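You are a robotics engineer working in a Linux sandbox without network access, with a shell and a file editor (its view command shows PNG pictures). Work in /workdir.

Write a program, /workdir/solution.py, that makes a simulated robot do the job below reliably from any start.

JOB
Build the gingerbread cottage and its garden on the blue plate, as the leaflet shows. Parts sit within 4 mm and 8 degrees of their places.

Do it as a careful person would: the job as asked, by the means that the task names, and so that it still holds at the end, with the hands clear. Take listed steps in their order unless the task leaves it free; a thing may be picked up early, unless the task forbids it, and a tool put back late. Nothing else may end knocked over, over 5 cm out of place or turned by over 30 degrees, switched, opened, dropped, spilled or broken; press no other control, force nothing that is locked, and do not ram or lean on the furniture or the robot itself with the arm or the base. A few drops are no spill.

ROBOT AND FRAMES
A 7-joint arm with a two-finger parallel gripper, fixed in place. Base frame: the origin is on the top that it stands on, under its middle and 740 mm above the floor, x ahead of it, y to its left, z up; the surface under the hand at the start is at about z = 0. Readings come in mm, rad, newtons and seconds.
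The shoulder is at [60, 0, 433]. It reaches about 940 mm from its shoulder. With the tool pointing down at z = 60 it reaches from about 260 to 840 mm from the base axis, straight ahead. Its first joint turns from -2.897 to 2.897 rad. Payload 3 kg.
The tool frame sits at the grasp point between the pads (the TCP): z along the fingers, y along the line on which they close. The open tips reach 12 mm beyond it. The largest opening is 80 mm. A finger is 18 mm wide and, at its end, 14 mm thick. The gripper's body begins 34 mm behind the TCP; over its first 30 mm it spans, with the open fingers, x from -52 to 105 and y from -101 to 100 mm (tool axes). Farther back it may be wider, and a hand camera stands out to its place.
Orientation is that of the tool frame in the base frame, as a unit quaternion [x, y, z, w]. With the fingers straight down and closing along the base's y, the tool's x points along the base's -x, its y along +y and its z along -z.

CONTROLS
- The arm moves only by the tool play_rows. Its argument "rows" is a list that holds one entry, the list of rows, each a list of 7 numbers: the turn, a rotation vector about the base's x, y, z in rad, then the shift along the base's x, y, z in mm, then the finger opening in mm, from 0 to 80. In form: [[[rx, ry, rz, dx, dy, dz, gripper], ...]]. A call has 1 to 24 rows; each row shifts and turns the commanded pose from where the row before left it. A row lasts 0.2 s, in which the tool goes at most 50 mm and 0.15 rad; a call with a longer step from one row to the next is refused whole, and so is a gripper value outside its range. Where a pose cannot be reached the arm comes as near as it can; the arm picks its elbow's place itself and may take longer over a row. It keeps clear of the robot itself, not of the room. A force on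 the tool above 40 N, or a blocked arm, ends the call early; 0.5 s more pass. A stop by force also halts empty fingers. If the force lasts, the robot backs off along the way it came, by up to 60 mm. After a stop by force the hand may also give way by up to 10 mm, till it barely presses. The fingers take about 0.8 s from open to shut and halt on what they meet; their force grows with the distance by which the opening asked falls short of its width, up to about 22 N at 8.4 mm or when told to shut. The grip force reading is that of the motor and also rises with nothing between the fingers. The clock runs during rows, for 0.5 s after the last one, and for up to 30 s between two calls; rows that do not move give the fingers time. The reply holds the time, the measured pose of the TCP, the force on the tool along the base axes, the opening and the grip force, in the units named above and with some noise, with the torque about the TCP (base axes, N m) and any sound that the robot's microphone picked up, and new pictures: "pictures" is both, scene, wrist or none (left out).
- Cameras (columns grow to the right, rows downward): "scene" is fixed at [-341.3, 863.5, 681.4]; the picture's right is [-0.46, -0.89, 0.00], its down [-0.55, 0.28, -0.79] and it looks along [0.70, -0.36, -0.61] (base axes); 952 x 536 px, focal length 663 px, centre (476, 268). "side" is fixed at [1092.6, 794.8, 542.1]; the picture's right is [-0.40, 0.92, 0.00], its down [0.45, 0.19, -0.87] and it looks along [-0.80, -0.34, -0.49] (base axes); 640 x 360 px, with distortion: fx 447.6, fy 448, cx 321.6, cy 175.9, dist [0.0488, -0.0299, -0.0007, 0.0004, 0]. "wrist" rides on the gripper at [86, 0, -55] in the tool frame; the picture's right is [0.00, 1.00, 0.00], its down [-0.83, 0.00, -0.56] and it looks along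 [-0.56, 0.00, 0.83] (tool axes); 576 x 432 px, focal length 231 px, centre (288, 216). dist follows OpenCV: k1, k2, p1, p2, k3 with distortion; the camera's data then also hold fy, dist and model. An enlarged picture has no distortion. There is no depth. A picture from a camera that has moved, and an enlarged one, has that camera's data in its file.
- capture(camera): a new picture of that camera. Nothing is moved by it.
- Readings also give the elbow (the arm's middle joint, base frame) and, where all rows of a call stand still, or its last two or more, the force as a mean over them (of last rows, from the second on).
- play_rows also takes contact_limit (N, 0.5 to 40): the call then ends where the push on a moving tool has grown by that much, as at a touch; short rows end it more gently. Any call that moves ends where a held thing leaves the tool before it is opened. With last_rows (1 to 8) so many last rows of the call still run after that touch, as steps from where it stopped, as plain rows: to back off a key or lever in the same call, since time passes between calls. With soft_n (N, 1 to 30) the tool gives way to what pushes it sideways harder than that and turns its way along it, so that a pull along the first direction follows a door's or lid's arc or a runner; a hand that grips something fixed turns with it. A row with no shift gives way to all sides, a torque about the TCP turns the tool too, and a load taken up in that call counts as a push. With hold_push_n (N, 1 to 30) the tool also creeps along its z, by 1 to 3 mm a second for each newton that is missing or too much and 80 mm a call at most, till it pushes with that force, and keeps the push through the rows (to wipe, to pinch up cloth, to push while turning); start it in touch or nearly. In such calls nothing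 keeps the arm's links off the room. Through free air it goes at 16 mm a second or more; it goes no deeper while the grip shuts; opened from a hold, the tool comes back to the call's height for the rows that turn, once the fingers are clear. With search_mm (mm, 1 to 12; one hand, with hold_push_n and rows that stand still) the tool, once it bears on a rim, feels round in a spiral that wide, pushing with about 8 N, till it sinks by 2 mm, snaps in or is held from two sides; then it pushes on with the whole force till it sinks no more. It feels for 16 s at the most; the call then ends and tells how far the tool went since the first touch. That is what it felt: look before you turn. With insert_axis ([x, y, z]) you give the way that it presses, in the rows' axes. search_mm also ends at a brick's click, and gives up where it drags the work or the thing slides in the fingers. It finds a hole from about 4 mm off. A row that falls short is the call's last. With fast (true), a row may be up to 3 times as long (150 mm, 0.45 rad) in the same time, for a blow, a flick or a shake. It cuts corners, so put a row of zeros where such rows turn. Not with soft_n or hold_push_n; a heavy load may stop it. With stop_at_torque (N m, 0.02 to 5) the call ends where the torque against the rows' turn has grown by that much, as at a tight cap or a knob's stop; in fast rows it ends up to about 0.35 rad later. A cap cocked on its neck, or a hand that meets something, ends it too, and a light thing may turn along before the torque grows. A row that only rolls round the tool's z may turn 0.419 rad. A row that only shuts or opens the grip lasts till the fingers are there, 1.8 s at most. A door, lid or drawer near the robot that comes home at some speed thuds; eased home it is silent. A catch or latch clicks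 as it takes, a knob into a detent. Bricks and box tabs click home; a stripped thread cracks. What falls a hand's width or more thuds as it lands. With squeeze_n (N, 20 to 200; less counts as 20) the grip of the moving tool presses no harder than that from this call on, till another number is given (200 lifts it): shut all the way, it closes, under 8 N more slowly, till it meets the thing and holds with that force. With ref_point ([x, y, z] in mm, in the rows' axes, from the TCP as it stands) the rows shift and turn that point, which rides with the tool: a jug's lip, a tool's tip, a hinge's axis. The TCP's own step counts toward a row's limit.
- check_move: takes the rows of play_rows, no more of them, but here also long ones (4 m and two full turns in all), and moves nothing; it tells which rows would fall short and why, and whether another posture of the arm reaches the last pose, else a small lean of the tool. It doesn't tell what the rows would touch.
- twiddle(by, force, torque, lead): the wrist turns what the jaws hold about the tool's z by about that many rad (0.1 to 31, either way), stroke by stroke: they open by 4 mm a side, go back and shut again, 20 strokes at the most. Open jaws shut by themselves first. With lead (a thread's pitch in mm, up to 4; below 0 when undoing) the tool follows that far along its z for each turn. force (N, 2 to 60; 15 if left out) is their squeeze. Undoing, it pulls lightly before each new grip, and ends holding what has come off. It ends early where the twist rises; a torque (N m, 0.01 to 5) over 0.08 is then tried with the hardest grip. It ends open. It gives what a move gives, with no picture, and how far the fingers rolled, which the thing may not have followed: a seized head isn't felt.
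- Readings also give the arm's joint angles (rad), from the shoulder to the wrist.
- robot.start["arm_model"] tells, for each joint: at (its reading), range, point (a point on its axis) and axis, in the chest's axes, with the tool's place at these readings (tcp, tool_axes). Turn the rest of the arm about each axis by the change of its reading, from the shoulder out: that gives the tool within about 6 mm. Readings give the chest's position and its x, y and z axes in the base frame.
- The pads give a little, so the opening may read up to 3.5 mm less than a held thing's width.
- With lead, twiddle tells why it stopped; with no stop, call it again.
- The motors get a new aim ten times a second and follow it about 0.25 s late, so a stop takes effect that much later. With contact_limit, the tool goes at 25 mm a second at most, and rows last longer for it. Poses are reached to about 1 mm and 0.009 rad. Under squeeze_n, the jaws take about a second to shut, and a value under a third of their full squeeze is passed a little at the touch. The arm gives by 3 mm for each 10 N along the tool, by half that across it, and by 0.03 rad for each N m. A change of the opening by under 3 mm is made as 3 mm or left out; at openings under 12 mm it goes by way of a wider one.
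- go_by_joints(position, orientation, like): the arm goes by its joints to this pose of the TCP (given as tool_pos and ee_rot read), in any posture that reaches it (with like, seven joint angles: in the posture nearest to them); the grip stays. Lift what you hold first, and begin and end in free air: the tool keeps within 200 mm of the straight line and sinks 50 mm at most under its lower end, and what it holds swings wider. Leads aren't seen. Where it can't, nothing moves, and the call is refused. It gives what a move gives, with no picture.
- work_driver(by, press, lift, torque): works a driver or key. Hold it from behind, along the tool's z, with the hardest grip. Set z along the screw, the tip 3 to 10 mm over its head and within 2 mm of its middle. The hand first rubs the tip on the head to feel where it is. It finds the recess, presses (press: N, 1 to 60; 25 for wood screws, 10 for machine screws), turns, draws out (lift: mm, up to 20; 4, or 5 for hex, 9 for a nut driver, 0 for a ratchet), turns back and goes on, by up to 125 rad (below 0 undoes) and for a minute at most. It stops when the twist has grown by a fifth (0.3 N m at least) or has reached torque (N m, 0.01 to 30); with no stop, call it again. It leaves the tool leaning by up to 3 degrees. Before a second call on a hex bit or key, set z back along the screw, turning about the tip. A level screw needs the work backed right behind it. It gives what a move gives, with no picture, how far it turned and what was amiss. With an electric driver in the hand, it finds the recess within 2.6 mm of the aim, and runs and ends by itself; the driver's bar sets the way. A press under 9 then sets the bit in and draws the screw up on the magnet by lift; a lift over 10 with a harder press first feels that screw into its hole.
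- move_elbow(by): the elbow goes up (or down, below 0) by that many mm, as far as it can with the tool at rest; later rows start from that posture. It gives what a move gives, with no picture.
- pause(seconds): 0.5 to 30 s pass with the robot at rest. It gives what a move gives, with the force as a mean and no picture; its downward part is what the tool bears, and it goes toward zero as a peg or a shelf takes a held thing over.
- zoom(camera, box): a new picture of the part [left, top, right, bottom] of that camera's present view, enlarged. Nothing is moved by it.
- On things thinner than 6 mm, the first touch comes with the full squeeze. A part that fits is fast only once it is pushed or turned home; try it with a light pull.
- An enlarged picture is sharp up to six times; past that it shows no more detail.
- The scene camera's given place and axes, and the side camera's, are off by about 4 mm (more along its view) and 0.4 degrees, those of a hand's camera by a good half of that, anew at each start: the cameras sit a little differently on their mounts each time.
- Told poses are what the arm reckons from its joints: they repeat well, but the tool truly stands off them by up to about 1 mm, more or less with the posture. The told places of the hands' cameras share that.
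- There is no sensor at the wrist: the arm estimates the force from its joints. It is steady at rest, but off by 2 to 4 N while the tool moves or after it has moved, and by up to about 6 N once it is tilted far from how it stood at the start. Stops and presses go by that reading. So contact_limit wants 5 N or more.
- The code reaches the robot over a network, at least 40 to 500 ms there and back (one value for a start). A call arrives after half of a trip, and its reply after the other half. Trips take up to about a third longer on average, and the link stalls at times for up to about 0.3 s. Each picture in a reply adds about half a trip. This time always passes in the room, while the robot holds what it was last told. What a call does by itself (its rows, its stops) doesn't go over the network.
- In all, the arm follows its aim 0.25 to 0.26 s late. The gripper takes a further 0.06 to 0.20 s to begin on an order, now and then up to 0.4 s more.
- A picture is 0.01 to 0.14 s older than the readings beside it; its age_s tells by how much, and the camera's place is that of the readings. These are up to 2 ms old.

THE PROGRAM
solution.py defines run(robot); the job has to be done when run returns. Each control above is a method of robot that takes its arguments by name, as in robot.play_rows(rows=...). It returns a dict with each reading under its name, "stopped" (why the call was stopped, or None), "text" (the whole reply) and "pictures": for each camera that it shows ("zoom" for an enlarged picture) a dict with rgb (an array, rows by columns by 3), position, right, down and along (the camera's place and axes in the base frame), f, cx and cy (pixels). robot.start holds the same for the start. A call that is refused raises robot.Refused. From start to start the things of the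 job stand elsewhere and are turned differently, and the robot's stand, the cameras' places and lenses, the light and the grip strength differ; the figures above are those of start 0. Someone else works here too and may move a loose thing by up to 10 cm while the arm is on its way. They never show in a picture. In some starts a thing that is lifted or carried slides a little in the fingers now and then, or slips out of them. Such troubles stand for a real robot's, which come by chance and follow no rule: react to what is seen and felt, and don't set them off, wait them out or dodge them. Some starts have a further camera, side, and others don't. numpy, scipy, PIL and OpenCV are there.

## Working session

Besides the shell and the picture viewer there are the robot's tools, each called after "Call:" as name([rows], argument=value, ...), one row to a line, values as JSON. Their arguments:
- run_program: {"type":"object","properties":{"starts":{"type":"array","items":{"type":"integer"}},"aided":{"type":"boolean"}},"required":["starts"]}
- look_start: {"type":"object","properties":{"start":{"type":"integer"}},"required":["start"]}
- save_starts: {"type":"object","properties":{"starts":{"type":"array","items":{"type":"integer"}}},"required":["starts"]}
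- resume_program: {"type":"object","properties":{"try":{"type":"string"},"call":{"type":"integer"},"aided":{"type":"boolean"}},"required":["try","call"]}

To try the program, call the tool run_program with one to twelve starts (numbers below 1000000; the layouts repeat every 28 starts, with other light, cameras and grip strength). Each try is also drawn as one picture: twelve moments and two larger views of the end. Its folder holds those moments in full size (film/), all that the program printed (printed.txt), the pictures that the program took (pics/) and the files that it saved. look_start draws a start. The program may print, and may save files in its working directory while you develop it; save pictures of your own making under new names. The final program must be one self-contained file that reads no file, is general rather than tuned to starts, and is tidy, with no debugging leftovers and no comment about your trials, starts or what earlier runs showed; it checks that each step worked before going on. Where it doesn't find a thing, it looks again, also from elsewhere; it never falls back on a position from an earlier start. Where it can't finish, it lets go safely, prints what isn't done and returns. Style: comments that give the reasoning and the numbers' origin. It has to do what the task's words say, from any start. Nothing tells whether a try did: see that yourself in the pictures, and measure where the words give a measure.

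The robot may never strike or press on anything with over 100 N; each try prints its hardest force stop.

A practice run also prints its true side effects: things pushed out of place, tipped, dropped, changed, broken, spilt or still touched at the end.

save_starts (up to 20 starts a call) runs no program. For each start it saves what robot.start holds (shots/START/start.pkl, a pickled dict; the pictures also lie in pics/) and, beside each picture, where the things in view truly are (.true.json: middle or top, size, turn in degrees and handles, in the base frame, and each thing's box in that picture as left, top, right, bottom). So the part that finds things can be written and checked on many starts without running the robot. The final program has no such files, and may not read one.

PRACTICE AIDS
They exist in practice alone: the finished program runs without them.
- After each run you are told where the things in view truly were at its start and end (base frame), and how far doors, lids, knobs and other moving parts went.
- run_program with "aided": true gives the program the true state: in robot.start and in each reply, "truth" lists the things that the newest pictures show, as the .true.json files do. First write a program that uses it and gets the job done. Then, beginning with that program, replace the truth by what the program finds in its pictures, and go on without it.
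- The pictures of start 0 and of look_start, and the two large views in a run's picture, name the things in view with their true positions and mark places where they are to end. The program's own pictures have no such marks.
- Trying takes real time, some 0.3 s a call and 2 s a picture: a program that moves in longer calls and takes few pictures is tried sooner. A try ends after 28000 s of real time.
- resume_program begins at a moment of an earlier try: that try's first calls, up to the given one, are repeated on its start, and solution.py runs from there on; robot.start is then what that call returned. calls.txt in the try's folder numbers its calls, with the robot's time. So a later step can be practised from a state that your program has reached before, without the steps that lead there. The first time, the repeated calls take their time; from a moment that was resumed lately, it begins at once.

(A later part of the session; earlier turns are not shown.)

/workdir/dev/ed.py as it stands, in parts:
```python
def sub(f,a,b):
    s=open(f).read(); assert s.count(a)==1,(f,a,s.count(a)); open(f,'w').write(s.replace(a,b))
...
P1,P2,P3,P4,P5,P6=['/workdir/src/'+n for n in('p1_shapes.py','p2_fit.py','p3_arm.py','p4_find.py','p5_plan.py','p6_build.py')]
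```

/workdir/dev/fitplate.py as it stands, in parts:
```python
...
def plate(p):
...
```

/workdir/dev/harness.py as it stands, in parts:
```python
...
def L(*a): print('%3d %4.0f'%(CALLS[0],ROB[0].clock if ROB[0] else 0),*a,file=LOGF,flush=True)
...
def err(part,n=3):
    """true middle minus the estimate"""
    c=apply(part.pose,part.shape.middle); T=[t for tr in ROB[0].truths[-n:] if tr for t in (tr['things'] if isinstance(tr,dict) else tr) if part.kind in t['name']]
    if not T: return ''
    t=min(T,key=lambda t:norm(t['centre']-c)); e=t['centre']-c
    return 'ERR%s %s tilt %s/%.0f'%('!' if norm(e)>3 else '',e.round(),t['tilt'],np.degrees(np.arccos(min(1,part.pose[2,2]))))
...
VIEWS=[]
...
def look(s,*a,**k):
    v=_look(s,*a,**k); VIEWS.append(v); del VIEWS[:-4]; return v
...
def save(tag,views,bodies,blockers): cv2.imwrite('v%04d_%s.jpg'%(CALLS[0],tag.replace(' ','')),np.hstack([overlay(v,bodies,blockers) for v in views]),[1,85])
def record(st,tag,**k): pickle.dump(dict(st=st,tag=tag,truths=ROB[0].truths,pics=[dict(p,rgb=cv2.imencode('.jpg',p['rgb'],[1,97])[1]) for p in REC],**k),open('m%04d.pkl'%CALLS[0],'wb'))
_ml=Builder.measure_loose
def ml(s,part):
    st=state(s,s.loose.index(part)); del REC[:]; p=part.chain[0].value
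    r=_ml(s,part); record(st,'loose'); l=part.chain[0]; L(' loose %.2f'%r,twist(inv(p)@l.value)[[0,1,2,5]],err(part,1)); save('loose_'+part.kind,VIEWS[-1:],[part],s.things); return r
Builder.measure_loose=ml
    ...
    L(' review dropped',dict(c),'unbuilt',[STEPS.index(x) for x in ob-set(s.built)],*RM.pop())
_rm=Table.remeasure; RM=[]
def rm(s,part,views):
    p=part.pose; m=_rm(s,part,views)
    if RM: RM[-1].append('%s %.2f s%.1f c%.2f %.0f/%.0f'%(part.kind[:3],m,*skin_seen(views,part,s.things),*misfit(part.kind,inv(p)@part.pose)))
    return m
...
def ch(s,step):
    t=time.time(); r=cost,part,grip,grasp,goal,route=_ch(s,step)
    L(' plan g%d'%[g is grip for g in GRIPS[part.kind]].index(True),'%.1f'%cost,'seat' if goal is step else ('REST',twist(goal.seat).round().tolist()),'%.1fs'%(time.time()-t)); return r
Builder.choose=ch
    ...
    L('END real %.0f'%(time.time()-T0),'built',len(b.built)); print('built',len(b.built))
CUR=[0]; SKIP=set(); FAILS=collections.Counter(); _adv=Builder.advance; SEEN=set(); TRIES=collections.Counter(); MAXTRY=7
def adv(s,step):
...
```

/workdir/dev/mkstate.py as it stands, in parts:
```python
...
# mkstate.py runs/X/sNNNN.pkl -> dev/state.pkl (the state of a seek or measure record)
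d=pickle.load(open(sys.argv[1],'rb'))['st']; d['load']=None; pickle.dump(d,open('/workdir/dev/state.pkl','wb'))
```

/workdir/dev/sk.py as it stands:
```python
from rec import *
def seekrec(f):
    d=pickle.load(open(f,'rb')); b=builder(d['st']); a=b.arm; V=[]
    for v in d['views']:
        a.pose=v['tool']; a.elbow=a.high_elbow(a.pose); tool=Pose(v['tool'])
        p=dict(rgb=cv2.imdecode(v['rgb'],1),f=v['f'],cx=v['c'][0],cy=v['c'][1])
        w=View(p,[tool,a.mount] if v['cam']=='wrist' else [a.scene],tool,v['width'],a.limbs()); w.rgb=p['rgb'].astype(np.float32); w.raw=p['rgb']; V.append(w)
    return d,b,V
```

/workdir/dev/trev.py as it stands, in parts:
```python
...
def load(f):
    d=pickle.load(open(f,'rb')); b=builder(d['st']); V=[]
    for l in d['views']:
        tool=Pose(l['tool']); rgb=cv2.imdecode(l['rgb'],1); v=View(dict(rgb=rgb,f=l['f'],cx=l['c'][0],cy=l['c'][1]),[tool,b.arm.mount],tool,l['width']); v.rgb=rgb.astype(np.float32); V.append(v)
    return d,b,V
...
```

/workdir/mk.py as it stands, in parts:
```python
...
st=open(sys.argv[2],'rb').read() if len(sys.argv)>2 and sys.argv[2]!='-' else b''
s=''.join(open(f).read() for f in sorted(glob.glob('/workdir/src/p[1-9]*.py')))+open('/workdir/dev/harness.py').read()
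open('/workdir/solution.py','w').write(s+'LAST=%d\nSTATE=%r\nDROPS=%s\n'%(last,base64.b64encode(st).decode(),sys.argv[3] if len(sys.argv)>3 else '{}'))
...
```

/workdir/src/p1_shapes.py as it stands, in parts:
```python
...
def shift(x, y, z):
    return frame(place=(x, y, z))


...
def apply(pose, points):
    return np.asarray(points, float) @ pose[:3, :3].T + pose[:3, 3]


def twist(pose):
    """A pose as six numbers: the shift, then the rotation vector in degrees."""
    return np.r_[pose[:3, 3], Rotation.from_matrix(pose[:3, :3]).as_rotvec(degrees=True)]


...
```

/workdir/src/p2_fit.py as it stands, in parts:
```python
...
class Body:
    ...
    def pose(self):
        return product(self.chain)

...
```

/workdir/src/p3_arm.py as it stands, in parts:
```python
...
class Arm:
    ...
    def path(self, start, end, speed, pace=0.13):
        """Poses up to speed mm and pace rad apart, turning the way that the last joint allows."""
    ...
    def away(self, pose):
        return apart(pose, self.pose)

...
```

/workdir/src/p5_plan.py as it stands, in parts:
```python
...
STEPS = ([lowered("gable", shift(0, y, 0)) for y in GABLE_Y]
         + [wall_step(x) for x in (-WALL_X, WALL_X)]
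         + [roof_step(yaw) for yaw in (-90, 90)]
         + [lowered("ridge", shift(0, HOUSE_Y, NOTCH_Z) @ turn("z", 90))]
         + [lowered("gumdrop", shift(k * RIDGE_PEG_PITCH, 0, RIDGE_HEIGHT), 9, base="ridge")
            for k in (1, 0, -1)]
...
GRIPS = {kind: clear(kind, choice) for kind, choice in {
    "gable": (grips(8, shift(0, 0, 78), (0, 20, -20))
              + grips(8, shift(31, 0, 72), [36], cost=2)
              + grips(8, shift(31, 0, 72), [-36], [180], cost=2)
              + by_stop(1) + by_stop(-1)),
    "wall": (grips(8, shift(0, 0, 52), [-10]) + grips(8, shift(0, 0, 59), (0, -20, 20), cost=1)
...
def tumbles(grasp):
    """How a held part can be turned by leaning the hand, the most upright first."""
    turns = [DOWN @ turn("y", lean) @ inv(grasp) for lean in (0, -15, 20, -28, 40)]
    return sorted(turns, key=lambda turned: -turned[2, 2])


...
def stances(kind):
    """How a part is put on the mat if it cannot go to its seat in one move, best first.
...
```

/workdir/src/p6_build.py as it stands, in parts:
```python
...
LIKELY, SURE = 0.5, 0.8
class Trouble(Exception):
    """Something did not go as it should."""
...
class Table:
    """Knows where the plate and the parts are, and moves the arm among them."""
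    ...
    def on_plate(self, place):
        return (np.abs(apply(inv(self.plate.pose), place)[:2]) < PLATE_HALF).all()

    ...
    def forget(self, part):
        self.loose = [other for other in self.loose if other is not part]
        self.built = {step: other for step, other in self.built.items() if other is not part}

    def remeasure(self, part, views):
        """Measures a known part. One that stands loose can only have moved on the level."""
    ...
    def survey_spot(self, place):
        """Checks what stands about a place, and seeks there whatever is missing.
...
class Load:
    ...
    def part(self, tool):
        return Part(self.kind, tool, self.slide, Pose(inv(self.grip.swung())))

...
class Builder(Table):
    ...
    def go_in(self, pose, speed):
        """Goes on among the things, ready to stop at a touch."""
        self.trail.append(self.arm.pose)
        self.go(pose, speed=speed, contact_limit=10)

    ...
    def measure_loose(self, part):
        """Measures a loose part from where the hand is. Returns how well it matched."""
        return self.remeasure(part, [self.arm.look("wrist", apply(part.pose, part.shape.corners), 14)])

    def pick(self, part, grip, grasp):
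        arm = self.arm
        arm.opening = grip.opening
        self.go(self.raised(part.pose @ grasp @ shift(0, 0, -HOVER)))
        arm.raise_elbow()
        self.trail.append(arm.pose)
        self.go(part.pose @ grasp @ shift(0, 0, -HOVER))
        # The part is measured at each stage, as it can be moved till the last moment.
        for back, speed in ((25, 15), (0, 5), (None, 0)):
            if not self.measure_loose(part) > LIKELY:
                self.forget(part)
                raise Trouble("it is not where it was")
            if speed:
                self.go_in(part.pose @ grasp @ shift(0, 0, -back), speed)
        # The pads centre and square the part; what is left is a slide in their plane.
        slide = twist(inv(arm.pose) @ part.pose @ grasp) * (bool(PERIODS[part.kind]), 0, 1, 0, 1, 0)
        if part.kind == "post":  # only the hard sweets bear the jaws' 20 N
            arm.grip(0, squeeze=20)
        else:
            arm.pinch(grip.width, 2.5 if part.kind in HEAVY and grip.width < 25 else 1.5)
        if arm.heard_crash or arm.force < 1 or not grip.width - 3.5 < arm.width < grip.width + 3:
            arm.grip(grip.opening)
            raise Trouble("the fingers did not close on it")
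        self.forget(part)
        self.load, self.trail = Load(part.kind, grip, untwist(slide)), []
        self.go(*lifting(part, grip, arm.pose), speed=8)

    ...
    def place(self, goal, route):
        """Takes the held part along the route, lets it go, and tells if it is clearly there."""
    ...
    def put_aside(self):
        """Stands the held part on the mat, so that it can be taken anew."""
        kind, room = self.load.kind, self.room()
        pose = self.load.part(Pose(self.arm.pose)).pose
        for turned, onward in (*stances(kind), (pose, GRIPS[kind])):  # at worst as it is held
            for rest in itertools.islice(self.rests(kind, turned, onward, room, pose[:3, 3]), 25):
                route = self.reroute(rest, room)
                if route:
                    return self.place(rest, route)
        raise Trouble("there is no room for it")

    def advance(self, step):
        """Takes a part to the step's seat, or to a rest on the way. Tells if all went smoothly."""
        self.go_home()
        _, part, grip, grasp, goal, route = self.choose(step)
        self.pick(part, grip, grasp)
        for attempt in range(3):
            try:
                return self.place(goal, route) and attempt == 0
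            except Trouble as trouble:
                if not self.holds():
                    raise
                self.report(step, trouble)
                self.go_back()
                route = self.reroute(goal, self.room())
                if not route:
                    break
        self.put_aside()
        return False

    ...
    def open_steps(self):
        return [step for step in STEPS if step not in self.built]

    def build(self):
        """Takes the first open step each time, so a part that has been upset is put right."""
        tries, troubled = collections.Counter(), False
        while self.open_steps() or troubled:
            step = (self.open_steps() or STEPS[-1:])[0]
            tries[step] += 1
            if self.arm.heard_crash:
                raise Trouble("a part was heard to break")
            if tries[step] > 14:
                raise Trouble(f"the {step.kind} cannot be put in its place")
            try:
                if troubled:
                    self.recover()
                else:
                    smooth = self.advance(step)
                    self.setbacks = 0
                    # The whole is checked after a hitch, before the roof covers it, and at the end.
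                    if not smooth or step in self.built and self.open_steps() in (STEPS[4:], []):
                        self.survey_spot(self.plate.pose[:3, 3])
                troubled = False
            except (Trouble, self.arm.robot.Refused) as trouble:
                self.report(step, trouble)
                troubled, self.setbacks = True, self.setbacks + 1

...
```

```bash
cd /workdir; cat src/p4*.py
```

```text
# ---------------------------------------------------------------------------------------------
# Finding: a great many poses are rated by colours and edges, and the best few are measured.

# Hue in degrees, saturation and value, as ranges that hold in light and in shade.
COLOURS = {
    "blue": ((180, 280), (0.05, 0.6), (0.4, 1)),
    "white": ((-180, 180), (0, 0.35), (0.45, 1)),
    "cream": ((-180, 180), (0, 0.4), (0.45, 1)),
    "wood": ((24, 58), (0.2, 0.7), (0.4, 1)),
    "ginger": ((12, 31), (0.62, 1), (0.15, 0.97)),
    "window": ((-180, 180), (0, 1), (0.15, 1)),
    "brown": ((3, 28), (0.45, 1), (0.1, 0.62)),
    "fudge": ((14, 36), (0.25, 0.85), (0.45, 1)),
    "orange": ((16, 55), (0.58, 1), (0.5, 1)),
    "red": ((-12, 12), (0.4, 1), (0.3, 1)),
    "pink": ((-50, 0), (0.08, 0.7), (0.25, 1)),
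    "green": ((65, 150), (0.25, 1), (0.15, 1)),
}
# Turned by this many degrees, a standing thing looks the same.
PERIODS = {"plate": 360, "rack": 180, "gable": 180, "roof panel": 180, "wall": 180, "chimney": 90,
           "ridge": 180, "tree": 180, "door": 180, "cap": 0, "stem": 0, "gumdrop": 0, "post": 0}
BISCUITS = ("gable", "roof panel", "wall", "tree", "door")
EDGE_POINTS, SKIN_POINTS = 32, 12  # with which a pose is rated in each view


def colour_maps(rgb):
    """For each of the colours, how well each pixel fits it, from 0 to 1."""
    hsv = cv2.cvtColor(rgb / 255, cv2.COLOR_RGB2HSV)
    maps = np.ones((len(COLOURS), *rgb.shape[:2]), np.float32)
    for likeness, ranges in zip(maps, COLOURS.values()):
        for channel, ((low, high), fade) in enumerate(zip(ranges, (8, 0.12, 0.1))):
            off = hsv[..., channel] - (low + high) / 2
            off = np.abs(off if channel else wrap(off)) - (high - low) / 2
            likeness *= np.clip(1 - off / fade, 0, 1)
    return maps


def skin_seen(views, part, blockers):
    """How many times over the views show the part's skin, and the share that has its colours."""
    shape, fits = part.shape, np.zeros(0)
    some = np.arange(0, len(shape.skin), len(shape.skin) // 300 + 1)
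    for view in views:
        to_eye = unit(apply(inv(part.pose), view.eye) - shape.skin[some])
        chosen = some[(shape.normal[some] * to_eye).sum(1) > 0.2]
        chosen = chosen[view.shows(apply(part.pose, shape.skin[chosen]), {part, *blockers})]
        if len(chosen):
            rgb = view.sample(view.project(apply(part.pose, shape.skin[None, chosen]))[0])
            colours = [list(COLOURS).index(colour) for colour in shape.skin_colour[chosen]]
            fits = np.r_[fits, colour_maps(rgb)[colours, 0, range(len(chosen))]]
    return len(fits) / len(some), (fits.sum() + 1) / (len(fits) + 1)


def spread_over(alike, count):
    """So many indices, with a larger share for the items that few others are like."""
    weights = np.cumsum(alike.sum(1).clip(1) ** -0.7)
    return np.searchsorted(weights, (np.arange(count) + 0.5) / count * weights[-1])


@functools.lru_cache(maxsize=None)
def aspect(shape, azimuth, elevation):
    """Some edge points, their neighbours along the edges and skin points seen from this side.

    Short edges and small patches get more than their share: they fix a long thing's ends.
    """
    eye = shape.middle + apply(turn("z", azimuth) @ turn("y", -elevation), (600, 0, 0))
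    edges = np.flatnonzero(shape.lines(eye) == 1)
    skin = np.flatnonzero((shape.normal * unit(eye - shape.skin)).sum(1) > 0.2)
    edges, skin = (some[::len(some) // 300 + 1] for some in (edges, skin))
    edges = edges[~shape.hides(shape.edge[edges], eye)]
    skin = skin[~shape.hides(shape.skin[skin], eye)]
    across = unit(np.cross(shape.tangent[edges], eye - shape.middle))
    edges = edges[spread_over(np.abs(across @ across.T) > 0.9, EDGE_POINTS)]
    skin = skin[spread_over(shape.skin_colour[skin] == shape.skin_colour[skin, None], SKIN_POINTS)]
    points = [shape.edge[edges], shape.edge[edges] + shape.tangent[edges], shape.skin[skin]]
    return (np.vstack(points).astype(np.float32),
            [list(COLOURS).index(colour) for colour in shape.skin_colour[skin]])


class Clues:
    """A view's maps of colours, of edges, and of the depth of the things known to be in it."""

    def __init__(self, view):
        self.view, self.back = view, inv(product(view.camera))
        self.likeness = colour_maps(view.rgb)
        # An edge is a vector at twice its angle. Blurred, clutter cancels and lines remain.
        dx, dy = (cv2.Sobel(view.rgb, cv2.CV_32F, *order) / 4 for order in ((1, 0), (0, 1)))
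        power = (dx * dx + dy * dy).sum(2) + 1e-3
        contrast = power / (view.rgb.max(2) / 128 + 0.15)
        self.strength = contrast / (contrast + 25 ** 2)
        self.edges = (np.dstack([(dy * dy - dx * dx).sum(2), -2 * (dx * dy).sum(2)])
                      * (self.strength / power)[..., None])
        self.cover = np.full(view.rgb.shape[:2], np.inf, np.float32)
        for body in view.hand:
            self.block(body)

    def block(self, body, discount=0):
        """Enters a body's depth, less 1 mm and 1 px wider, so that it is not found once more.

        Where it shows its own colour, that may also count less for things in front of it.
        """
        view, shape = self.view, body.shape
        faces = np.split(shape.planes @ inv(self.back @ body.pose), shape.starts[1:])
        for colour, solid, planes in zip(shape.colours, shape.solids, faces):
            pixels, depth = view.project(apply(body.pose, solid))
            low, high = np.clip([pixels.min(0) - 2, pixels.max(0) + 3], 0, view.size).astype(int)
            planes = planes[planes[:, 3] > 0]  # a ray enters at the last plane that faces it
            if depth.min() > 1 and (high > low).all() and len(planes):
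                mask = np.zeros((high - low)[::-1], np.uint8)
                cv2.fillConvexPoly(mask, cv2.convexHull((pixels - low).astype(np.int32)), 1)
                spots = cv2.dilate(mask, None).T.nonzero() + low[:, None]
                rays = np.c_[(spots.T - view.centre) / view.f, np.ones(spots.shape[1])]
                entry = (planes[:, 3] / np.maximum(-rays @ planes[:, :3].T, 1e-6)).max(1)
                x, y = spots
                self.cover[y, x] = np.minimum(self.cover[y, x], entry.clip(0, depth.max()) - 1)
                if discount and colour in COLOURS and colour not in ("blue", "wood"):  # not boards
                    own = self.likeness[list(COLOURS).index(colour), y, x]
                    self.likeness[:, y, x] *= 1 - discount * own

    def blurred(self, image, millimetres, depths):
        spread = millimetres * self.view.f / max(np.median(depths), 50)
        return cv2.GaussianBlur(image, (0, 0), np.clip(spread, 0.5, 12))

    def locate(self, local):
        """For points in the camera's frame: their pixels, those as indices, and if they show."""
        depth = np.maximum(local[..., 2], 1)
        pixels = local[..., :2] * (self.view.f / depth)[..., None] + np.float32(self.view.centre)
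        column, line = (np.clip(pixels[..., k], 0, self.view.size[k] - 1) for k in (0, 1))
        index = line.astype(np.int32), column.astype(np.int32)
        shown = (column == pixels[..., 0]) & (line == pixels[..., 1]) & (depth < self.cover[index])
        return pixels, index, shown


def agreement(edges, directions):
    """From -1 to 1, how clearly the edges found in a picture run in these directions."""
    dx, dy = directions[..., 0], directions[..., 1]
    return ((edges[..., 0] * (dx * dx - dy * dy) + edges[..., 1] * 2 * dx * dy)
            / (dx * dx + dy * dy + 1e-6))


def orientations(period, step=15):
    """Rotations about this far apart, of which none looks like another."""
    angles = [(azimuth, tilt, spin) for tilt in np.arange(0, 181, step)
              for azimuth in np.arange(0, 360, step / (np.sin(np.radians(tilt)) + 1e-9))
              for spin in np.arange(0, max(period, 1), step)]
    return Rotation.from_euler("ZYZ", angles, degrees=True).as_matrix()


def search_step(kind):
    return np.clip(SHAPES[kind].radius / 15, 3, 10)


def grid(centre, half_size, step):
    """Places on the level of a pose, over a rectangle about it."""
    points = np.mgrid[-half_size[0]:half_size[0]:step, -half_size[1]:half_size[1]:step, :1]
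    return apply(centre, points.reshape(3, -1).T)


def cloud(bodies):
    return np.vstack([apply(body.pose, np.vstack([body.shape.edge, body.shape.skin[::2]]))
                      for body in bodies])


class Relief:
    """A map of the height of the bodies, each widened by a margin, out to 1200 from the base."""

    CELL, CELLS = 4, 600

    def __init__(self, bodies, floor, margin):
        points, size = cloud(bodies), 2 * round(margin / self.CELL) + 1
        heights = np.full((self.CELLS, self.CELLS), floor, np.float32)
        np.maximum.at(heights, self.cells(points), points[:, 2])
        self.heights = cv2.dilate(heights, cv2.getStructuringElement(cv2.MORPH_ELLIPSE, (size, size)))

    def cells(self, points):
        return tuple((points[:, :2] / self.CELL + self.CELLS / 2).clip(0, self.CELLS - 1).astype(int).T)

    def under(self, points):
        return self.heights[self.cells(points)]


class Survey:
    """Searches a set of views for things among those that are known."""

    def __init__(self, views, floor, known):
        self.views, self.floor, self.known = views, floor, []
        self.clues = [Clues(view) for view in views]
        self.random = np.random.default_rng(0)
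        for body in known:
            self.add(body)

    def add(self, body):
        self.known.append(body)
        for clues in self.clues:
            clues.block(body, 0.7)

    def ground(self, places):
        """The height of the mat, or of the plate or a rack where that lies on it."""
        heights = np.full(len(places), self.floor, float)
        for body in self.known:
            if body.shape in (PLATE, RACK):
                board = body.shape.solids[0]
                inside = (np.abs(apply(inv(body.pose), places)) < board.max(0))[:, :2].all(1)
                heights[inside] += np.ptp(board[:, 2])
        return heights

    def promise(self, shape, cores):
        """Inside a thing there are its colours, with edges nearby. Rates sets of such points."""
        shares = np.float32([np.mean(shape.skin_colour == colour) for colour in COLOURS])
        thickness = np.ptp(shape.corners[:, :2], axis=0).min()
        total, count = np.zeros(len(cores)), np.full(len(cores), cores.shape[1] / 6)
        for clues in self.clues:
            local = apply(clues.back, cores)
            _, index, shown = clues.locate(local)
            if shown.any():
                depths = local[shown][:, 2]
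                colour = sum(np.minimum(clues.blurred(likeness, 2 + thickness / 6, depths), share)
                             for likeness, share in zip(clues.likeness, shares) if share)
                edges = np.minimum(clues.blurred(clues.strength, 2 + shape.radius / 5, depths), 0.15)
                total += (np.sqrt(colour * edges)[index] * shown).sum(1)
                count += shown.sum(1)
        return total / count

    def rate(self, shape, poses, blur):
        """The poses' agreement with the views: in edges within blur mm, and in colours."""
        sums = np.zeros((4, len(poses)))
        for clues in self.clues:
            local = (clues.back @ poses).astype(np.float32)
            middles = local[:, :3, :3] @ np.float32(shape.middle) + local[:, :3, 3]
            near = (np.abs(clues.locate(middles)[0] - clues.view.size / 2) < clues.view.size * 0.6).all(1)
            if not near.any():
                continue
            turns, places = local[near, :3, :3], local[near, None, :3, 3]
            eye = unit(-(places @ turns)[:, 0] - shape.middle)
            sides = np.degrees([np.arctan2(eye[:, 1], eye[:, 0]), np.arcsin(eye[:, 2].clip(-1, 1))])
            sides, which = np.unique(np.round((1, 1j) @ sides / 12) * 12, return_inverse=True)
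            points, colours = map(np.array, zip(*[aspect(shape, s.real, s.imag) for s in sides]))
            pixels, index, shown = clues.locate(points[which] @ turns.transpose(0, 2, 1) + places)
            edge, skin = np.s_[:, :EDGE_POINTS], np.s_[:, -SKIN_POINTS:]
            blurred = clues.blurred(clues.edges, blur, middles[near, 2])
            along = agreement(blurred[index[0][edge], index[1][edge]],
                              pixels[:, EDGE_POINTS:-SKIN_POINTS] - pixels[edge])
            likeness = clues.likeness[colours[which], index[0][skin], index[1][skin]]
            sums[:, near] += [(along * shown[edge]).sum(1), shown[edge].sum(1),
                              (likeness * shown[skin]).sum(1), shown[skin].sum(1)]
        # Half a view's worth of misses is added, so that little evidence rates low.
        return sums[0] / (sums[1] + EDGE_POINTS / 2), sums[2] / (sums[3] + SKIN_POINTS / 2)

    def refine(self, shape, frames, tail, size, count):
        """Breeds the best few out of trial frames that lie about size (six numbers) apart.

        The shape's pose is a frame times the tail.
        """
        step, size = max(size[:3]), np.array(size)
        extent = np.ptp(shape.corners, axis=0) * (bool(size[5]), bool(size[5]), 1)
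        marks = tail @ np.c_[shape.middle + np.diag(extent / 2), np.ones(3)].T
        brood = 4 * np.count_nonzero(size) ** 2 + 4
        for keep, part in ((12, 1), (4, 0.6), (2, 0.4), (1, 0.2), (1, 0)):
            edges, colours = np.hstack([self.rate(shape, some @ tail, max(0.6 * step * part, 0.8))
                                        for some in np.array_split(frames, len(frames) // 50000 + 1)])
            frames, best = frames[np.argsort(-edges * colours)[:20000]], []
            traits = np.c_[(frames @ marks).reshape(-1, 12), (frames @ tail)[:, :3, 2] * step]
            while len(frames) and len(best) < keep * count:
                best.append(frames[0])
                apart = np.abs(traits - traits[0]).max(1) > 1.6 * step
                frames, traits = frames[apart], traits[apart]
            changes = self.random.standard_t(2, (len(best) * brood, 6)) * size * part * 0.4
            changes[::brood] = 0
            frames = np.repeat(best, brood, 0) @ untwist(changes)
        return best

    def standing(self, kind, places, lift, count):
        """Likely poses of things that stand at these places, lift over the ground."""
        shape, period = SHAPES[kind], PERIODS[kind]
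        low, high = shape.corners[:, 2].min(), shape.corners[:, 2].max()
        places = np.c_[places[:, :2], self.ground(places) + lift - low]
        cores = places[:, None] + np.outer(low + (high - low) * np.array([0.4, 0.65, 0.9]), (0, 0, 1))
        yaws = np.array([turn("z", yaw)[:3, :3] for yaw in np.arange(0, max(period, 1), 7.5)])
        places = places[np.argsort(-self.promise(shape, cores))[:48000 // len(yaws)]]
        frames = frame(np.tile(yaws, (len(places), 1, 1)), np.repeat(places, len(yaws), 0))
        step = search_step(kind)
        return self.refine(shape, frames, np.eye(4), (step, step, 0, 0, 0, min(period, 7.5)), count)

    def fallen(self, kind, places, count):
        """Likely poses of things that lie or lean anyhow, on the ground or on what is known."""
        shape, step, turns = SHAPES[kind], search_step(kind), orientations(PERIODS[kind])
        tops = Relief(self.known, self.floor, shape.radius).under(places)
        middles = np.vstack([np.c_[places[:, :2], np.full(len(places), z)][z < tops + shape.radius]
                             for z in np.arange(self.floor + 4, self.floor + TALLEST + 20, step)])
        middles = middles[np.argsort(-self.promise(shape, middles[:, None]))[:1500]]
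        # A thing's lowest corner is neither in the floor nor in the air.
        feet = middles[:, 2:] + (turns[:, 2] @ (shape.corners - shape.middle).T).min(1)
        tops = Relief(self.known, self.floor, shape.radius / 2).under(middles)[:, None]
        where, how = np.nonzero((feet > self.floor - step) & (feet < tops + step))
        frames, tail = frame(turns[how[:250000]], middles[where[:250000]]), shift(*-shape.middle)
        size = (step, step, step, 12, 12, min(PERIODS[kind], 12))
        return [best @ tail for best in self.refine(shape, frames, tail, size, count)]

    def fits_in(self, part):
        """Whether the part stays out of the table, 8 under the mat's top, and of all known things."""
        inside = (part.shape.skin - 2 * part.shape.normal)[::len(part.shape.skin) // 300 + 1]
        return (apply(part.pose, part.shape.corners)[:, 2].min() > self.floor - 10
                and all((body.shape.distances(apply(inv(body.pose) @ part.pose, inside)).min(1)
                         < 0).mean() < 0.05 for body in self.known))

    def merit(self, part, match):
        """How well a measured part agrees with the views, or 0 where it is mistaken."""
        (edges,), (colours,) = self.rate(part.shape, part.pose[None], 0.8)
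        return match * edges * colours if match > 0.5 and edges > 0.22 and colours > 0.4 else 0

    def examine(self, kind, pose, tilt=0):
        """Measures a proposal, which may also tilt by some degrees. Returns merit and part."""
        part = Part(kind, Pose(pose, (3, 3, 0.5 + tilt, tilt, tilt, min(PERIODS[kind], 3))))
        sights = [(view, part) for view in self.views]
        others = [body for body in self.known if norm((body.pose - pose)[:3, 3]) > 8]
        if kind == "rack":  # a fit can catch on the wrong edges of its many rails
            hunt(sights, part.chain[0], 10, others)
        match = adjust(sights, part.chain, (2.5, 2, 1.5, 1.2, 1), others)
        return self.merit(part, match), part

    def find(self, kind, count, centre, half_size, anyhow=False):
        """Up to count things of this kind that were not known yet: standing, or anyhow."""
        # A biscuit may stand in a rack or on the mat, so it is first sought half way between.
        lift = RACK_THICKNESS / 2 * (kind in BISCUITS)
        places = grid(centre, half_size, search_step(kind))
        rated = [self.examine(kind, shift(0, 0, z) @ pose)
                 for pose in self.standing(kind, places, lift, count + 3) for z in {-lift, lift}]
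        if anyhow:  # with its greater freedom, such a fit has to be clearly the better one
            fits = [self.examine(kind, pose, 4) for pose in self.fallen(kind, places, count + 5)]
            rated += [(0.9 * merit, part) for merit, part in fits]
        found = []
        for merit, part in sorted(rated, key=lambda pair: -pair[0]):
            if merit > 0 and len(found) < count and self.fits_in(part):
                found.append(part)
                self.add(part)
        if 0 < len(found) < count:  # the others may have been half hidden by these
            found += self.find(kind, count - len(found), centre, half_size, anyhow)
        return found

    def settle(self, part):
        """The part, refitted at the right height if it stands in or beside a rack."""
        rise = self.ground(part.pose[None, :3, 3])[0] - part.pose[2, 3]
        if part.kind in BISCUITS and part.pose[2, 2] > 0.999 and 2 < abs(rise) < RACK_THICKNESS + 2:
            return self.examine(part.kind, shift(0, 0, rise) @ part.pose)[1]
        return part


def sifter(views, part, blockers):
    """A function that rates many poses near the part's present one by its edges and colours."""
    shape, sights = part.shape, []
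    for view in views:
        clues, eye = Clues(view), apply(inv(part.pose), view.eye)
        for body in blockers:
            clues.block(body)
        edges = np.flatnonzero(shape.lines(eye))
        edges = edges[~shape.hides(shape.edge[edges], eye)]
        edges = edges[spread_over(shape.direction[edges] == shape.direction[edges, None], 100)]
        skin = np.flatnonzero((shape.normal * unit(eye - shape.skin)).sum(1) > 0.2)
        skin = skin[::len(skin) // 30 + 1]
        points = [shape.edge[edges], shape.edge[edges] + shape.tangent[edges], shape.skin[skin]]
        colours = [list(COLOURS).index(colour) for colour in shape.skin_colour[skin]]
        blurred = clues.blurred(clues.edges, 0.7 + view.slack.spread[0] / 2, norm(eye))
        sights.append((clues, np.float32(np.vstack(points)), colours, blurred))

    def rate(poses):
        scores = np.zeros(len(poses))
        for clues, points, colours, blurred in sights:
            local = (clues.back @ poses).astype(np.float32)
            pixels, (lines, columns), shown = clues.locate(
                points @ local[:, :3, :3].transpose(0, 2, 1) + local[:, None, :3, 3])
            along = agreement(blurred[lines[:, :100], columns[:, :100]],
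                              pixels[:, 100:200] - pixels[:, :100])
            unlike = 1 - clues.likeness[colours, lines[:, 200:], columns[:, 200:]]
            scores += (((np.sqrt(along.clip(0)) - 0.2) * shown[:, :100]).mean(1)
                       - (unlike * shown[:, 200:]).mean(1) / 2)
        return scores

    return rate


DBG=[]
def measure(views, part, link, reach, blockers, inertia=0):
    """Measures one link of a part's chain. Returns the share of the part's edges that match.

    Unless they match very well, the link's whole reach (six numbers) is searched for a pose
    that is clearly better. With inertia, even a nearby pose has to score that much higher.
    """
    sights, blockers = [(view, part) for view in views], [b for b in blockers if b is not part]
    links, first, spread = [link] + [view.slack for view in views], link.value, link.spread
    place = part.chain.index(link)
    head, tail = product(part.chain[:place]) @ first, product(part.chain[place + 1:])

    def fit(start, freedom=1):
        """Returns a score, which is about 20 for a large part in full view, and the results."""
        link.value = start
        link.loosen(*spread * freedom)
        for view in views:
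            view.slack.value = view.slack.guess
        match = adjust(sights, links, blockers=blockers)
        weights, hits = tally(outlines(sights, blockers))
        return weights @ (hits - 0.3), match, [each.value for each in links]

    best = fit(first)
    if inertia:
        still = fit(first, 0.01); DBG[:]=[still[:2],best[:2],twist(inv(first)@best[2][0])]
        best = best if best[0] > still[0] + inertia else still
    if best[1] < 0.85:
        rate, random = sifter(views, part, blockers), np.random.default_rng(0)
        trials = random.uniform(-1, 1, (10000, 6)) * reach
        for size in (0.06, 0):
            trials = trials[np.argsort(-rate(head @ untwist(trials) @ tail))[:200]]
            trials = np.repeat(trials, 15, 0) + random.normal(0, size, (3000, 6)) * reach
        rivals = []
        while len(trials) and len(rivals) < 4:
            rivals.append(fit(first @ untwist(trials[0])))
            trials = trials[(np.abs(trials - trials[0]) > (3, 3, 3, 5, 5, 5)).any(1)]
        rival = max(rivals, key=lambda result: result[0]); DBG.extend([rival[:2],twist(inv(first)@rival[2][0])])
        best = rival if rival[0] > max(best[0], 0) + 6 and rival[1] > 0.72 else best
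    link.spread = spread
    for each, value in zip(links, best[2]):
        each.value = value
    return best[1]
```

```bash
cd /workdir; cat dev/ed.py; cp -r src old/src_0135; cat > /tmp/e1.py <<'EOF'
import sys; sys.path.insert(0,'/workdir/dev')
from ed import *
sub(P6,"""        for back, speed in ((25, 15), (0, 5), (None, 0)):
            if not self.measure_loose(part) > LIKELY:
                self.forget(part)
                raise Trouble("it is not where it was")
            if speed:
                self.go_in(part.pose @ grasp @ shift(0, 0, -back), speed)
""","""        for back, speed in ((25, 15), (0, 2.5)):
            self.measure_loose(part)
            try:
                self.go_in(part.pose @ grasp @ shift(0, 0, -back), speed)
            except Trouble:
                if arm.away(part.pose @ grasp) > 4:  # else the tips have only met the mat
                    arm.bumps.append(part.pose @ grasp)
                    raise
        self.measure_loose(part)
""")
sub(P6,'''        """Measures a loose part from where the hand is. Returns how well it matched."""
        return self.remeasure(part, [self.arm.look("wrist", apply(part.pose, part.shape.corners), 14)])
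''','''        """Measures a loose part from where the hand is."""
        view = self.arm.look("wrist", apply(part.pose, part.shape.corners), 14)
        if not self.remeasure(part, [view]) > LIKELY:
            self.forget(part)
            raise Trouble("it is not where it was")
''')
sub(P6,"""        for turned, onward in (*stances(kind), (pose, GRIPS[kind])):  # at worst as it is held
""","""        anyhow = [(turned, []) for turned in tumbles(self.load.grasp)]
        for turned, onward in stances(kind) + anyhow:
""")
sub(P6,"""        self.pick(part, grip, grasp)
        for attempt in range(3):
            try:
                return self.place(goal, route) and attempt == 0
""","""        from_plate = self.on_plate(part.middle)
        self.pick(part, grip, grasp)
        for attempt in range(3):
            try:
                return self.place(goal, route) and attempt == 0 and not from_plate
""")
sub(P6,"""                    if not smooth or step in self.built and self.open_steps() in (STEPS[4:], []):
                        self.survey_spot(self.plate.pose[:3, 3])
""","""                    if not smooth and not self.on_plate(self.spot):
                        self.survey_spot(self.spot)
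                    if not smooth or step in self.built and self.open_steps() in (STEPS[4:], []):
                        self.survey_spot(self.plate.pose[:3, 3])
""")
sub(P6,"tries[step] > 14","tries[step] > 20")
H='/workdir/dev/harness.py'
sub(H,"""L(' plan g%d'%[g is grip for g in GRIPS[part.kind]].index(True),""","""L(' plan',part.kind,'g%d'%([g is grip for g in GRIPS[part.kind]]+[True]).index(True),'of',len(GRIPS[part.kind]),""")
sub(H,"""    r=_ml(s,part); record(st,'loose'); l=part.chain[0]; L(' loose %.2f'%r,twist(inv(p)@l.value)[[0,1,2,5]],err(part,1)); save('loose_'+part.kind,VIEWS[-1:],[part],s.things); return r""",
"""    try: _ml(s,part)
    finally: record(st,'loose'); l=part.chain[0]; L(' loose %.2f'%LM[0],twist(inv(p)@l.value)[[0,1,2,5]],err(part,1)); save('loose_'+part.kind,VIEWS[-1:],[part],s.things)""")
sub(H,"""    p=part.pose; m=_rm(s,part,views)
""","""    p=part.pose; m=LM[0]=_rm(s,part,views)
""")
sub(H,"_rm=Table.remeasure; RM=[]","_rm=Table.remeasure; RM=[]; LM=[0]")
sub(H,"MAXTRY=7","MAXTRY=9")
EOF
python3 /tmp/e1.py; cat dev/tsk.py; cat dev/tplan.py | head -40; cat dev/tfind.py | head -40
```

```text
def sub(f,a,b):
    s=open(f).read(); assert s.count(a)==1,(f,a,s.count(a)); open(f,'w').write(s.replace(a,b))
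def between(f,a,b,new):
    s=open(f).read(); i=s.index(a); j=s.index(b,i) if b else len(s); open(f,'w').write(s[:i]+new+s[j:])
P1,P2,P3,P4,P5,P6=['/workdir/src/'+n for n in('p1_shapes.py','p2_fit.py','p3_arm.py','p4_find.py','p5_plan.py','p6_build.py')]
from sk import *
def truths(d,kind): 
    T={}
    for tr in d['truths']:
        for t in (tr['things'] if isinstance(tr,dict) else tr or []):
            if kind in t['name']: T[tuple(t['centre'])]=t
    return list(T.values())
def best_at(S,kind,c,tilt):
    sh=SHAPES[kind]; R=orientations(PERIODS[kind]); R=R[np.abs(np.degrees(np.arccos(R[:,2,2].clip(-1,1)))-tilt)<12]; tail=shift(*-sh.middle)
    B=S.refine(sh,frame(R,np.tile(c,(len(R),1))),tail,(1,1,1,12,12,min(PERIODS[kind],12)),2)
    return max((S.examine(kind,p@tail,4) for p in B),key=lambda r:r[0])
def show(S,b,tag,m,p):
    e,c=S.rate(p.shape,p.pose[None],0.8); q=inv(b.plate.pose)@p.pose
    print(tag,'merit %.3f e %.2f c %.2f'%(m,e[0],c[0]),'fits',S.fits_in(p),apply(q,p.shape.middle).round(),'tilt %.0f'%np.degrees(np.arccos(q[2,2].clip(-1,1))))
if __name__=='__main__':
    d,b,V=seekrec('../runs/'+sys.argv[1]+'.pkl'); kind=sys.argv[2]; S=Survey(V,b.floor,b.things)
    known=[apply(p.pose,p.shape.middle) for p in b.things[2:] if p.kind==kind]
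    for t in truths(d,kind):
        if all(norm(t['centre']-k)>6 for k in known):
            print({k:v for k,v in t.items() if k!='box'}); m,tp=best_at(S,kind,np.array(t['centre'],float),t['tilt']); show(S,b,'TRUE',m,tp)
    places=grid(d['centre'],d['half'],search_step(kind))
    for p in S.fallen(kind,places,6):
        show(S,b,'prop',0,Part(kind,Pose(p))); show(S,b,'  ->',*S.examine(kind,p,4))
from logs import *
from layout import start_truth
import time
from multiprocessing import Pool
class R: pass
def make(s):
    r=R(); r.start=pickle.load(open(f'../shots/{s}/start.pkl','rb')); b=Builder(r); P=start_truth(s); b.arm.reaches=lambda *a:True
    b.plate.chain[0].value=P; b.loose=[loose_part(k,p) for k,p in kit_poses(P)]+[loose_part('rack',P@shift(x,20,-8)) for x in(-235,235)]
    return b
def job(s):
    b=make(s); out=[]
    for n,st in enumerate(STEPS):
        t=time.time()
        try: cost,part,grip,grasp,goal,route=b.choose(st)
        except Trouble as e: out.append((n,'NONE')); part=[p for p in b.loose if p.kind==st.kind][0]; goal=None
        if goal:
            room=b.room(part); gi=[g is grip for g in GRIPS[st.kind]].index(True)
            gap=min(room.gap(b.base(goal).pose@p@grip.pose,slack(st.kind,grip)) for p in route)
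            out.append((n,'g%d%s %.0f/%.0f'%(gi,'' if goal is st else 'REST',room.gap(part.pose@grasp,grip.opening),gap),cost,time.time()-t))
        b.forget(part); b.file(st.kind,b.base(st).pose@st.seat)
    return out
if __name__=='__main__':
    with Pool(2) as p: O=p.map(job,range(28),1)
    from collections import Counter
    for n,st in enumerate(STEPS): print(n,st.kind,dict(Counter(o[n][1] for o in O)),'cost',np.percentile([o[n][2] for o in O if len(o[n])>2],[50,90,100]).round(1),'%.1fs'%max(o[n][-1] for o in O if len(o[n])>2))
from data import *
import time
from multiprocessing import Pool
KINDS=[('gable',2),('roof panel',2),('wall',2),('chimney',1),('ridge',1),('tree',2),('door',1),('cap',1),('stem',1),('gumdrop',3),('post',4),('rack',2)]
def job(s):
    V,plate,parts=load(s); P=plate.pose; plate.kind='plate'; t0=time.time(); out=[]
    parts+=[Part('rack',Pose(P@shift(x,20,-8))) for x in(-235,235)]
    S=Survey([v for v in V if v.tag in('survey','scsurvey','high')],P[2,3]-8,[plate])
    for kind,n in KINDS:
        R=S.find(kind,n,P,(470,250),ANY and kind!='rack'); d=[min((norm((p.pose-q.pose)[:3,3])) for q in parts if q.kind==kind) for p in R]
        if len(R)<n or max(d)>3: out.append((kind,np.round(d,1).tolist(),[round(p.pose[2,2],2) for p in R]))
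    return s,'%.0fs'%(time.time()-t0),out
ANY=int(sys.argv[1])
if __name__=='__main__':
    with Pool(2) as p:
        for r in p.imap(job,list(map(int,sys.argv[2:])) or STARTS): print(*r,flush=True)
```

```bash
cd /workdir/dev; export OMP_NUM_THREADS=1; cat sk.py; ls ../runs/05[5-7]*/s0*.pkl | wc -l; (python3 tsk.py 056_start15/s0572 ridge > /tmp/a1.txt 2>&1; python3 tsk.py 056_start16/s0564 ridge > /tmp/a2.txt 2>&1 ) & python3 tsk.py 056_start15/s0326 "roof panel" > /tmp/a3.txt 2>&1; wait; cat /tmp/a1.txt /tmp/a2.txt /tmp/a3.txt; grep -l FINDFAIL ../runs/05[5-7]*/log.txt | xargs grep -B1 FINDFAIL | cut -c1-200
```

```text
from rec import *
def seekrec(f):
    d=pickle.load(open(f,'rb')); b=builder(d['st']); a=b.arm; V=[]
    for v in d['views']:
        a.pose=v['tool']; a.elbow=a.high_elbow(a.pose); tool=Pose(v['tool'])
        p=dict(rgb=cv2.imdecode(v['rgb'],1),f=v['f'],cx=v['c'][0],cy=v['c'][1])
        w=View(p,[tool,a.mount] if v['cam']=='wrist' else [a.scene],tool,v['width'],a.limbs()); w.rgb=p['rgb'].astype(np.float32); w.raw=p['rgb']; V.append(w)
    return d,b,V
92
{'name': 'wafer ridge', 'centre': [298.0, 547.0, 37.0], 'size': [18.0, 116.0, 29.0], 'yaw': -91.0, 'tilt': 90, 'foot_top_z': [28.0, 46.0]}
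TRUE merit 0.177 e 0.36 c 0.54 fits True [-26. -98.  21.] tilt 89
prop merit 0.000 e 0.20 c 0.60 fits True [-141.   22.    3.] tilt 149
  -> merit 0.000 e 0.15 c 0.59 fits True [-142.   22.    2.] tilt 147
prop merit 0.000 e 0.22 c 0.55 fits True [-141.   46.    2.] tilt 142
  -> merit 0.000 e 0.17 c 0.49 fits True [-142.   46.    1.] tilt 140
prop merit 0.000 e 0.21 c 0.55 fits True [-142.   65.    2.] tilt 140
  -> merit 0.000 e 0.14 c 0.52 fits True [-143.   64.   -0.] tilt 141
prop merit 0.000 e 0.18 c 0.62 fits False [-30. -95.   8.] tilt 145
  -> merit 0.000 e 0.15 c 0.58 fits False [-31. -95.   7.] tilt 143
prop merit 0.000 e 0.18 c 0.62 fits True [-142.   64.    1.] tilt 138
  -> merit 0.000 e 0.14 c 0.56 fits True [-142.   62.    1.] tilt 138
prop merit 0.000 e 0.19 c 0.56 fits True [-142.   35.    3.] tilt 146
  -> merit 0.000 e 0.16 c 0.51 fits True [-142.   35.    2.] tilt 145
{'name': 'wafer ridge', 'centre': [327.0, 544.0, 43.0], 'size': [18.0, 116.0, 29.0], 'yaw': -97.0, 'tilt': 0, 'foot_top_z': [28.0, 57.0]}
TRUE merit 0.230 e 0.40 c 0.62 fits True [-21. -88.  27.] tilt 0
prop merit 0.000 e 0.43 c 0.64 fits True [-20. -87.  18.] tilt 178
  -> merit 0.270 e 0.44 c 0.65 fits True [-21. -88.  18.] tilt 179
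prop merit 0.000 e 0.40 c 0.61 fits True [-21. -87.  17.] tilt 177
  -> merit 0.223 e 0.43 c 0.56 fits True [-21. -88.  18.] tilt 179
prop merit 0.000 e 0.38 c 0.57 fits True [-21. -87.  26.] tilt 1
  -> merit 0.204 e 0.38 c 0.58 fits True [-21. -88.  27.] tilt 0
prop merit 0.000 e 0.30 c 0.63 fits True [-19. -88.  26.] tilt 5
  -> merit 0.207 e 0.38 c 0.60 fits True [-21. -88.  27.] tilt 1
prop merit 0.000 e 0.31 c 0.59 fits False [-20. -86.  14.] tilt 174
  -> merit 0.143 e 0.33 c 0.61 fits False [-20. -87.  14.] tilt 175
prop merit 0.000 e 0.26 c 0.67 fits True [-30. -86.  18.] tilt 178
  -> merit 0.111 e 0.26 c 0.65 fits True [-30. -86.  18.] tilt 178
{'name': 'gingerbread roof panel', 'centre': [310.0, 428.0, 103.0], 'size': [120.0, 8.0, 58.0], 'yaw': 89.0, 'tilt': 50, 'foot_top_z': [82.0, 125.0]}
TRUE merit 0.000 e 0.35 c 0.32 fits True [-41.  20.  88.] tilt 51
prop merit 0.000 e 0.22 c 0.44 fits True [-20.  -3. 104.] tilt 84
  -> merit 0.000 e 0.21 c 0.47 fits True [-20.  -4. 105.] tilt 83
prop merit 0.000 e 0.22 c 0.45 fits True [-17.  20. 107.] tilt 92
  -> merit 0.000 e 0.22 c 0.43 fits True [-18.  20. 107.] tilt 92
prop merit 0.000 e 0.18 c 0.51 fits True [-14.  13. 107.] tilt 81
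  -> merit 0.000 e 0.18 c 0.46 fits True [-14.  13. 107.] tilt 81
prop merit 0.000 e 0.19 c 0.50 fits True [-18.  14. 103.] tilt 99
  -> merit 0.000 e 0.19 c 0.40 fits True [-18.  14. 103.] tilt 98
prop merit 0.000 e 0.20 c 0.45 fits True [-23.   5. 100.] tilt 105
  -> merit 0.000 e 0.19 c 0.41 fits True [-22.   5. 101.] tilt 105
prop merit 0.000 e 0.19 c 0.46 fits True [-27.  25.  99.] tilt 56
  -> merit 0.000 e 0.18 c 0.41 fits True [-27.  25.  99.] tilt 56
../runs/057_start17/log.txt-545  680  seek 0 missing ['wall'] 8s
../runs/057_start17/log.txt:545  680 FINDFAIL wall 0 0.27 ERR [ 0. -0. -0.] tilt 90/90
--
../runs/057_start21/log.txt-137  200  seek 1 missing ['wall'] 16s ('gable', [-216.0, 40.0, 13.0], 'ERR [ 1. -0. -1.] tilt 45/45')
../runs/057_start21/log.txt:137  200 FINDFAIL wall 0 0.23 ERR [ 0. -0. -1.] tilt 15/14
```

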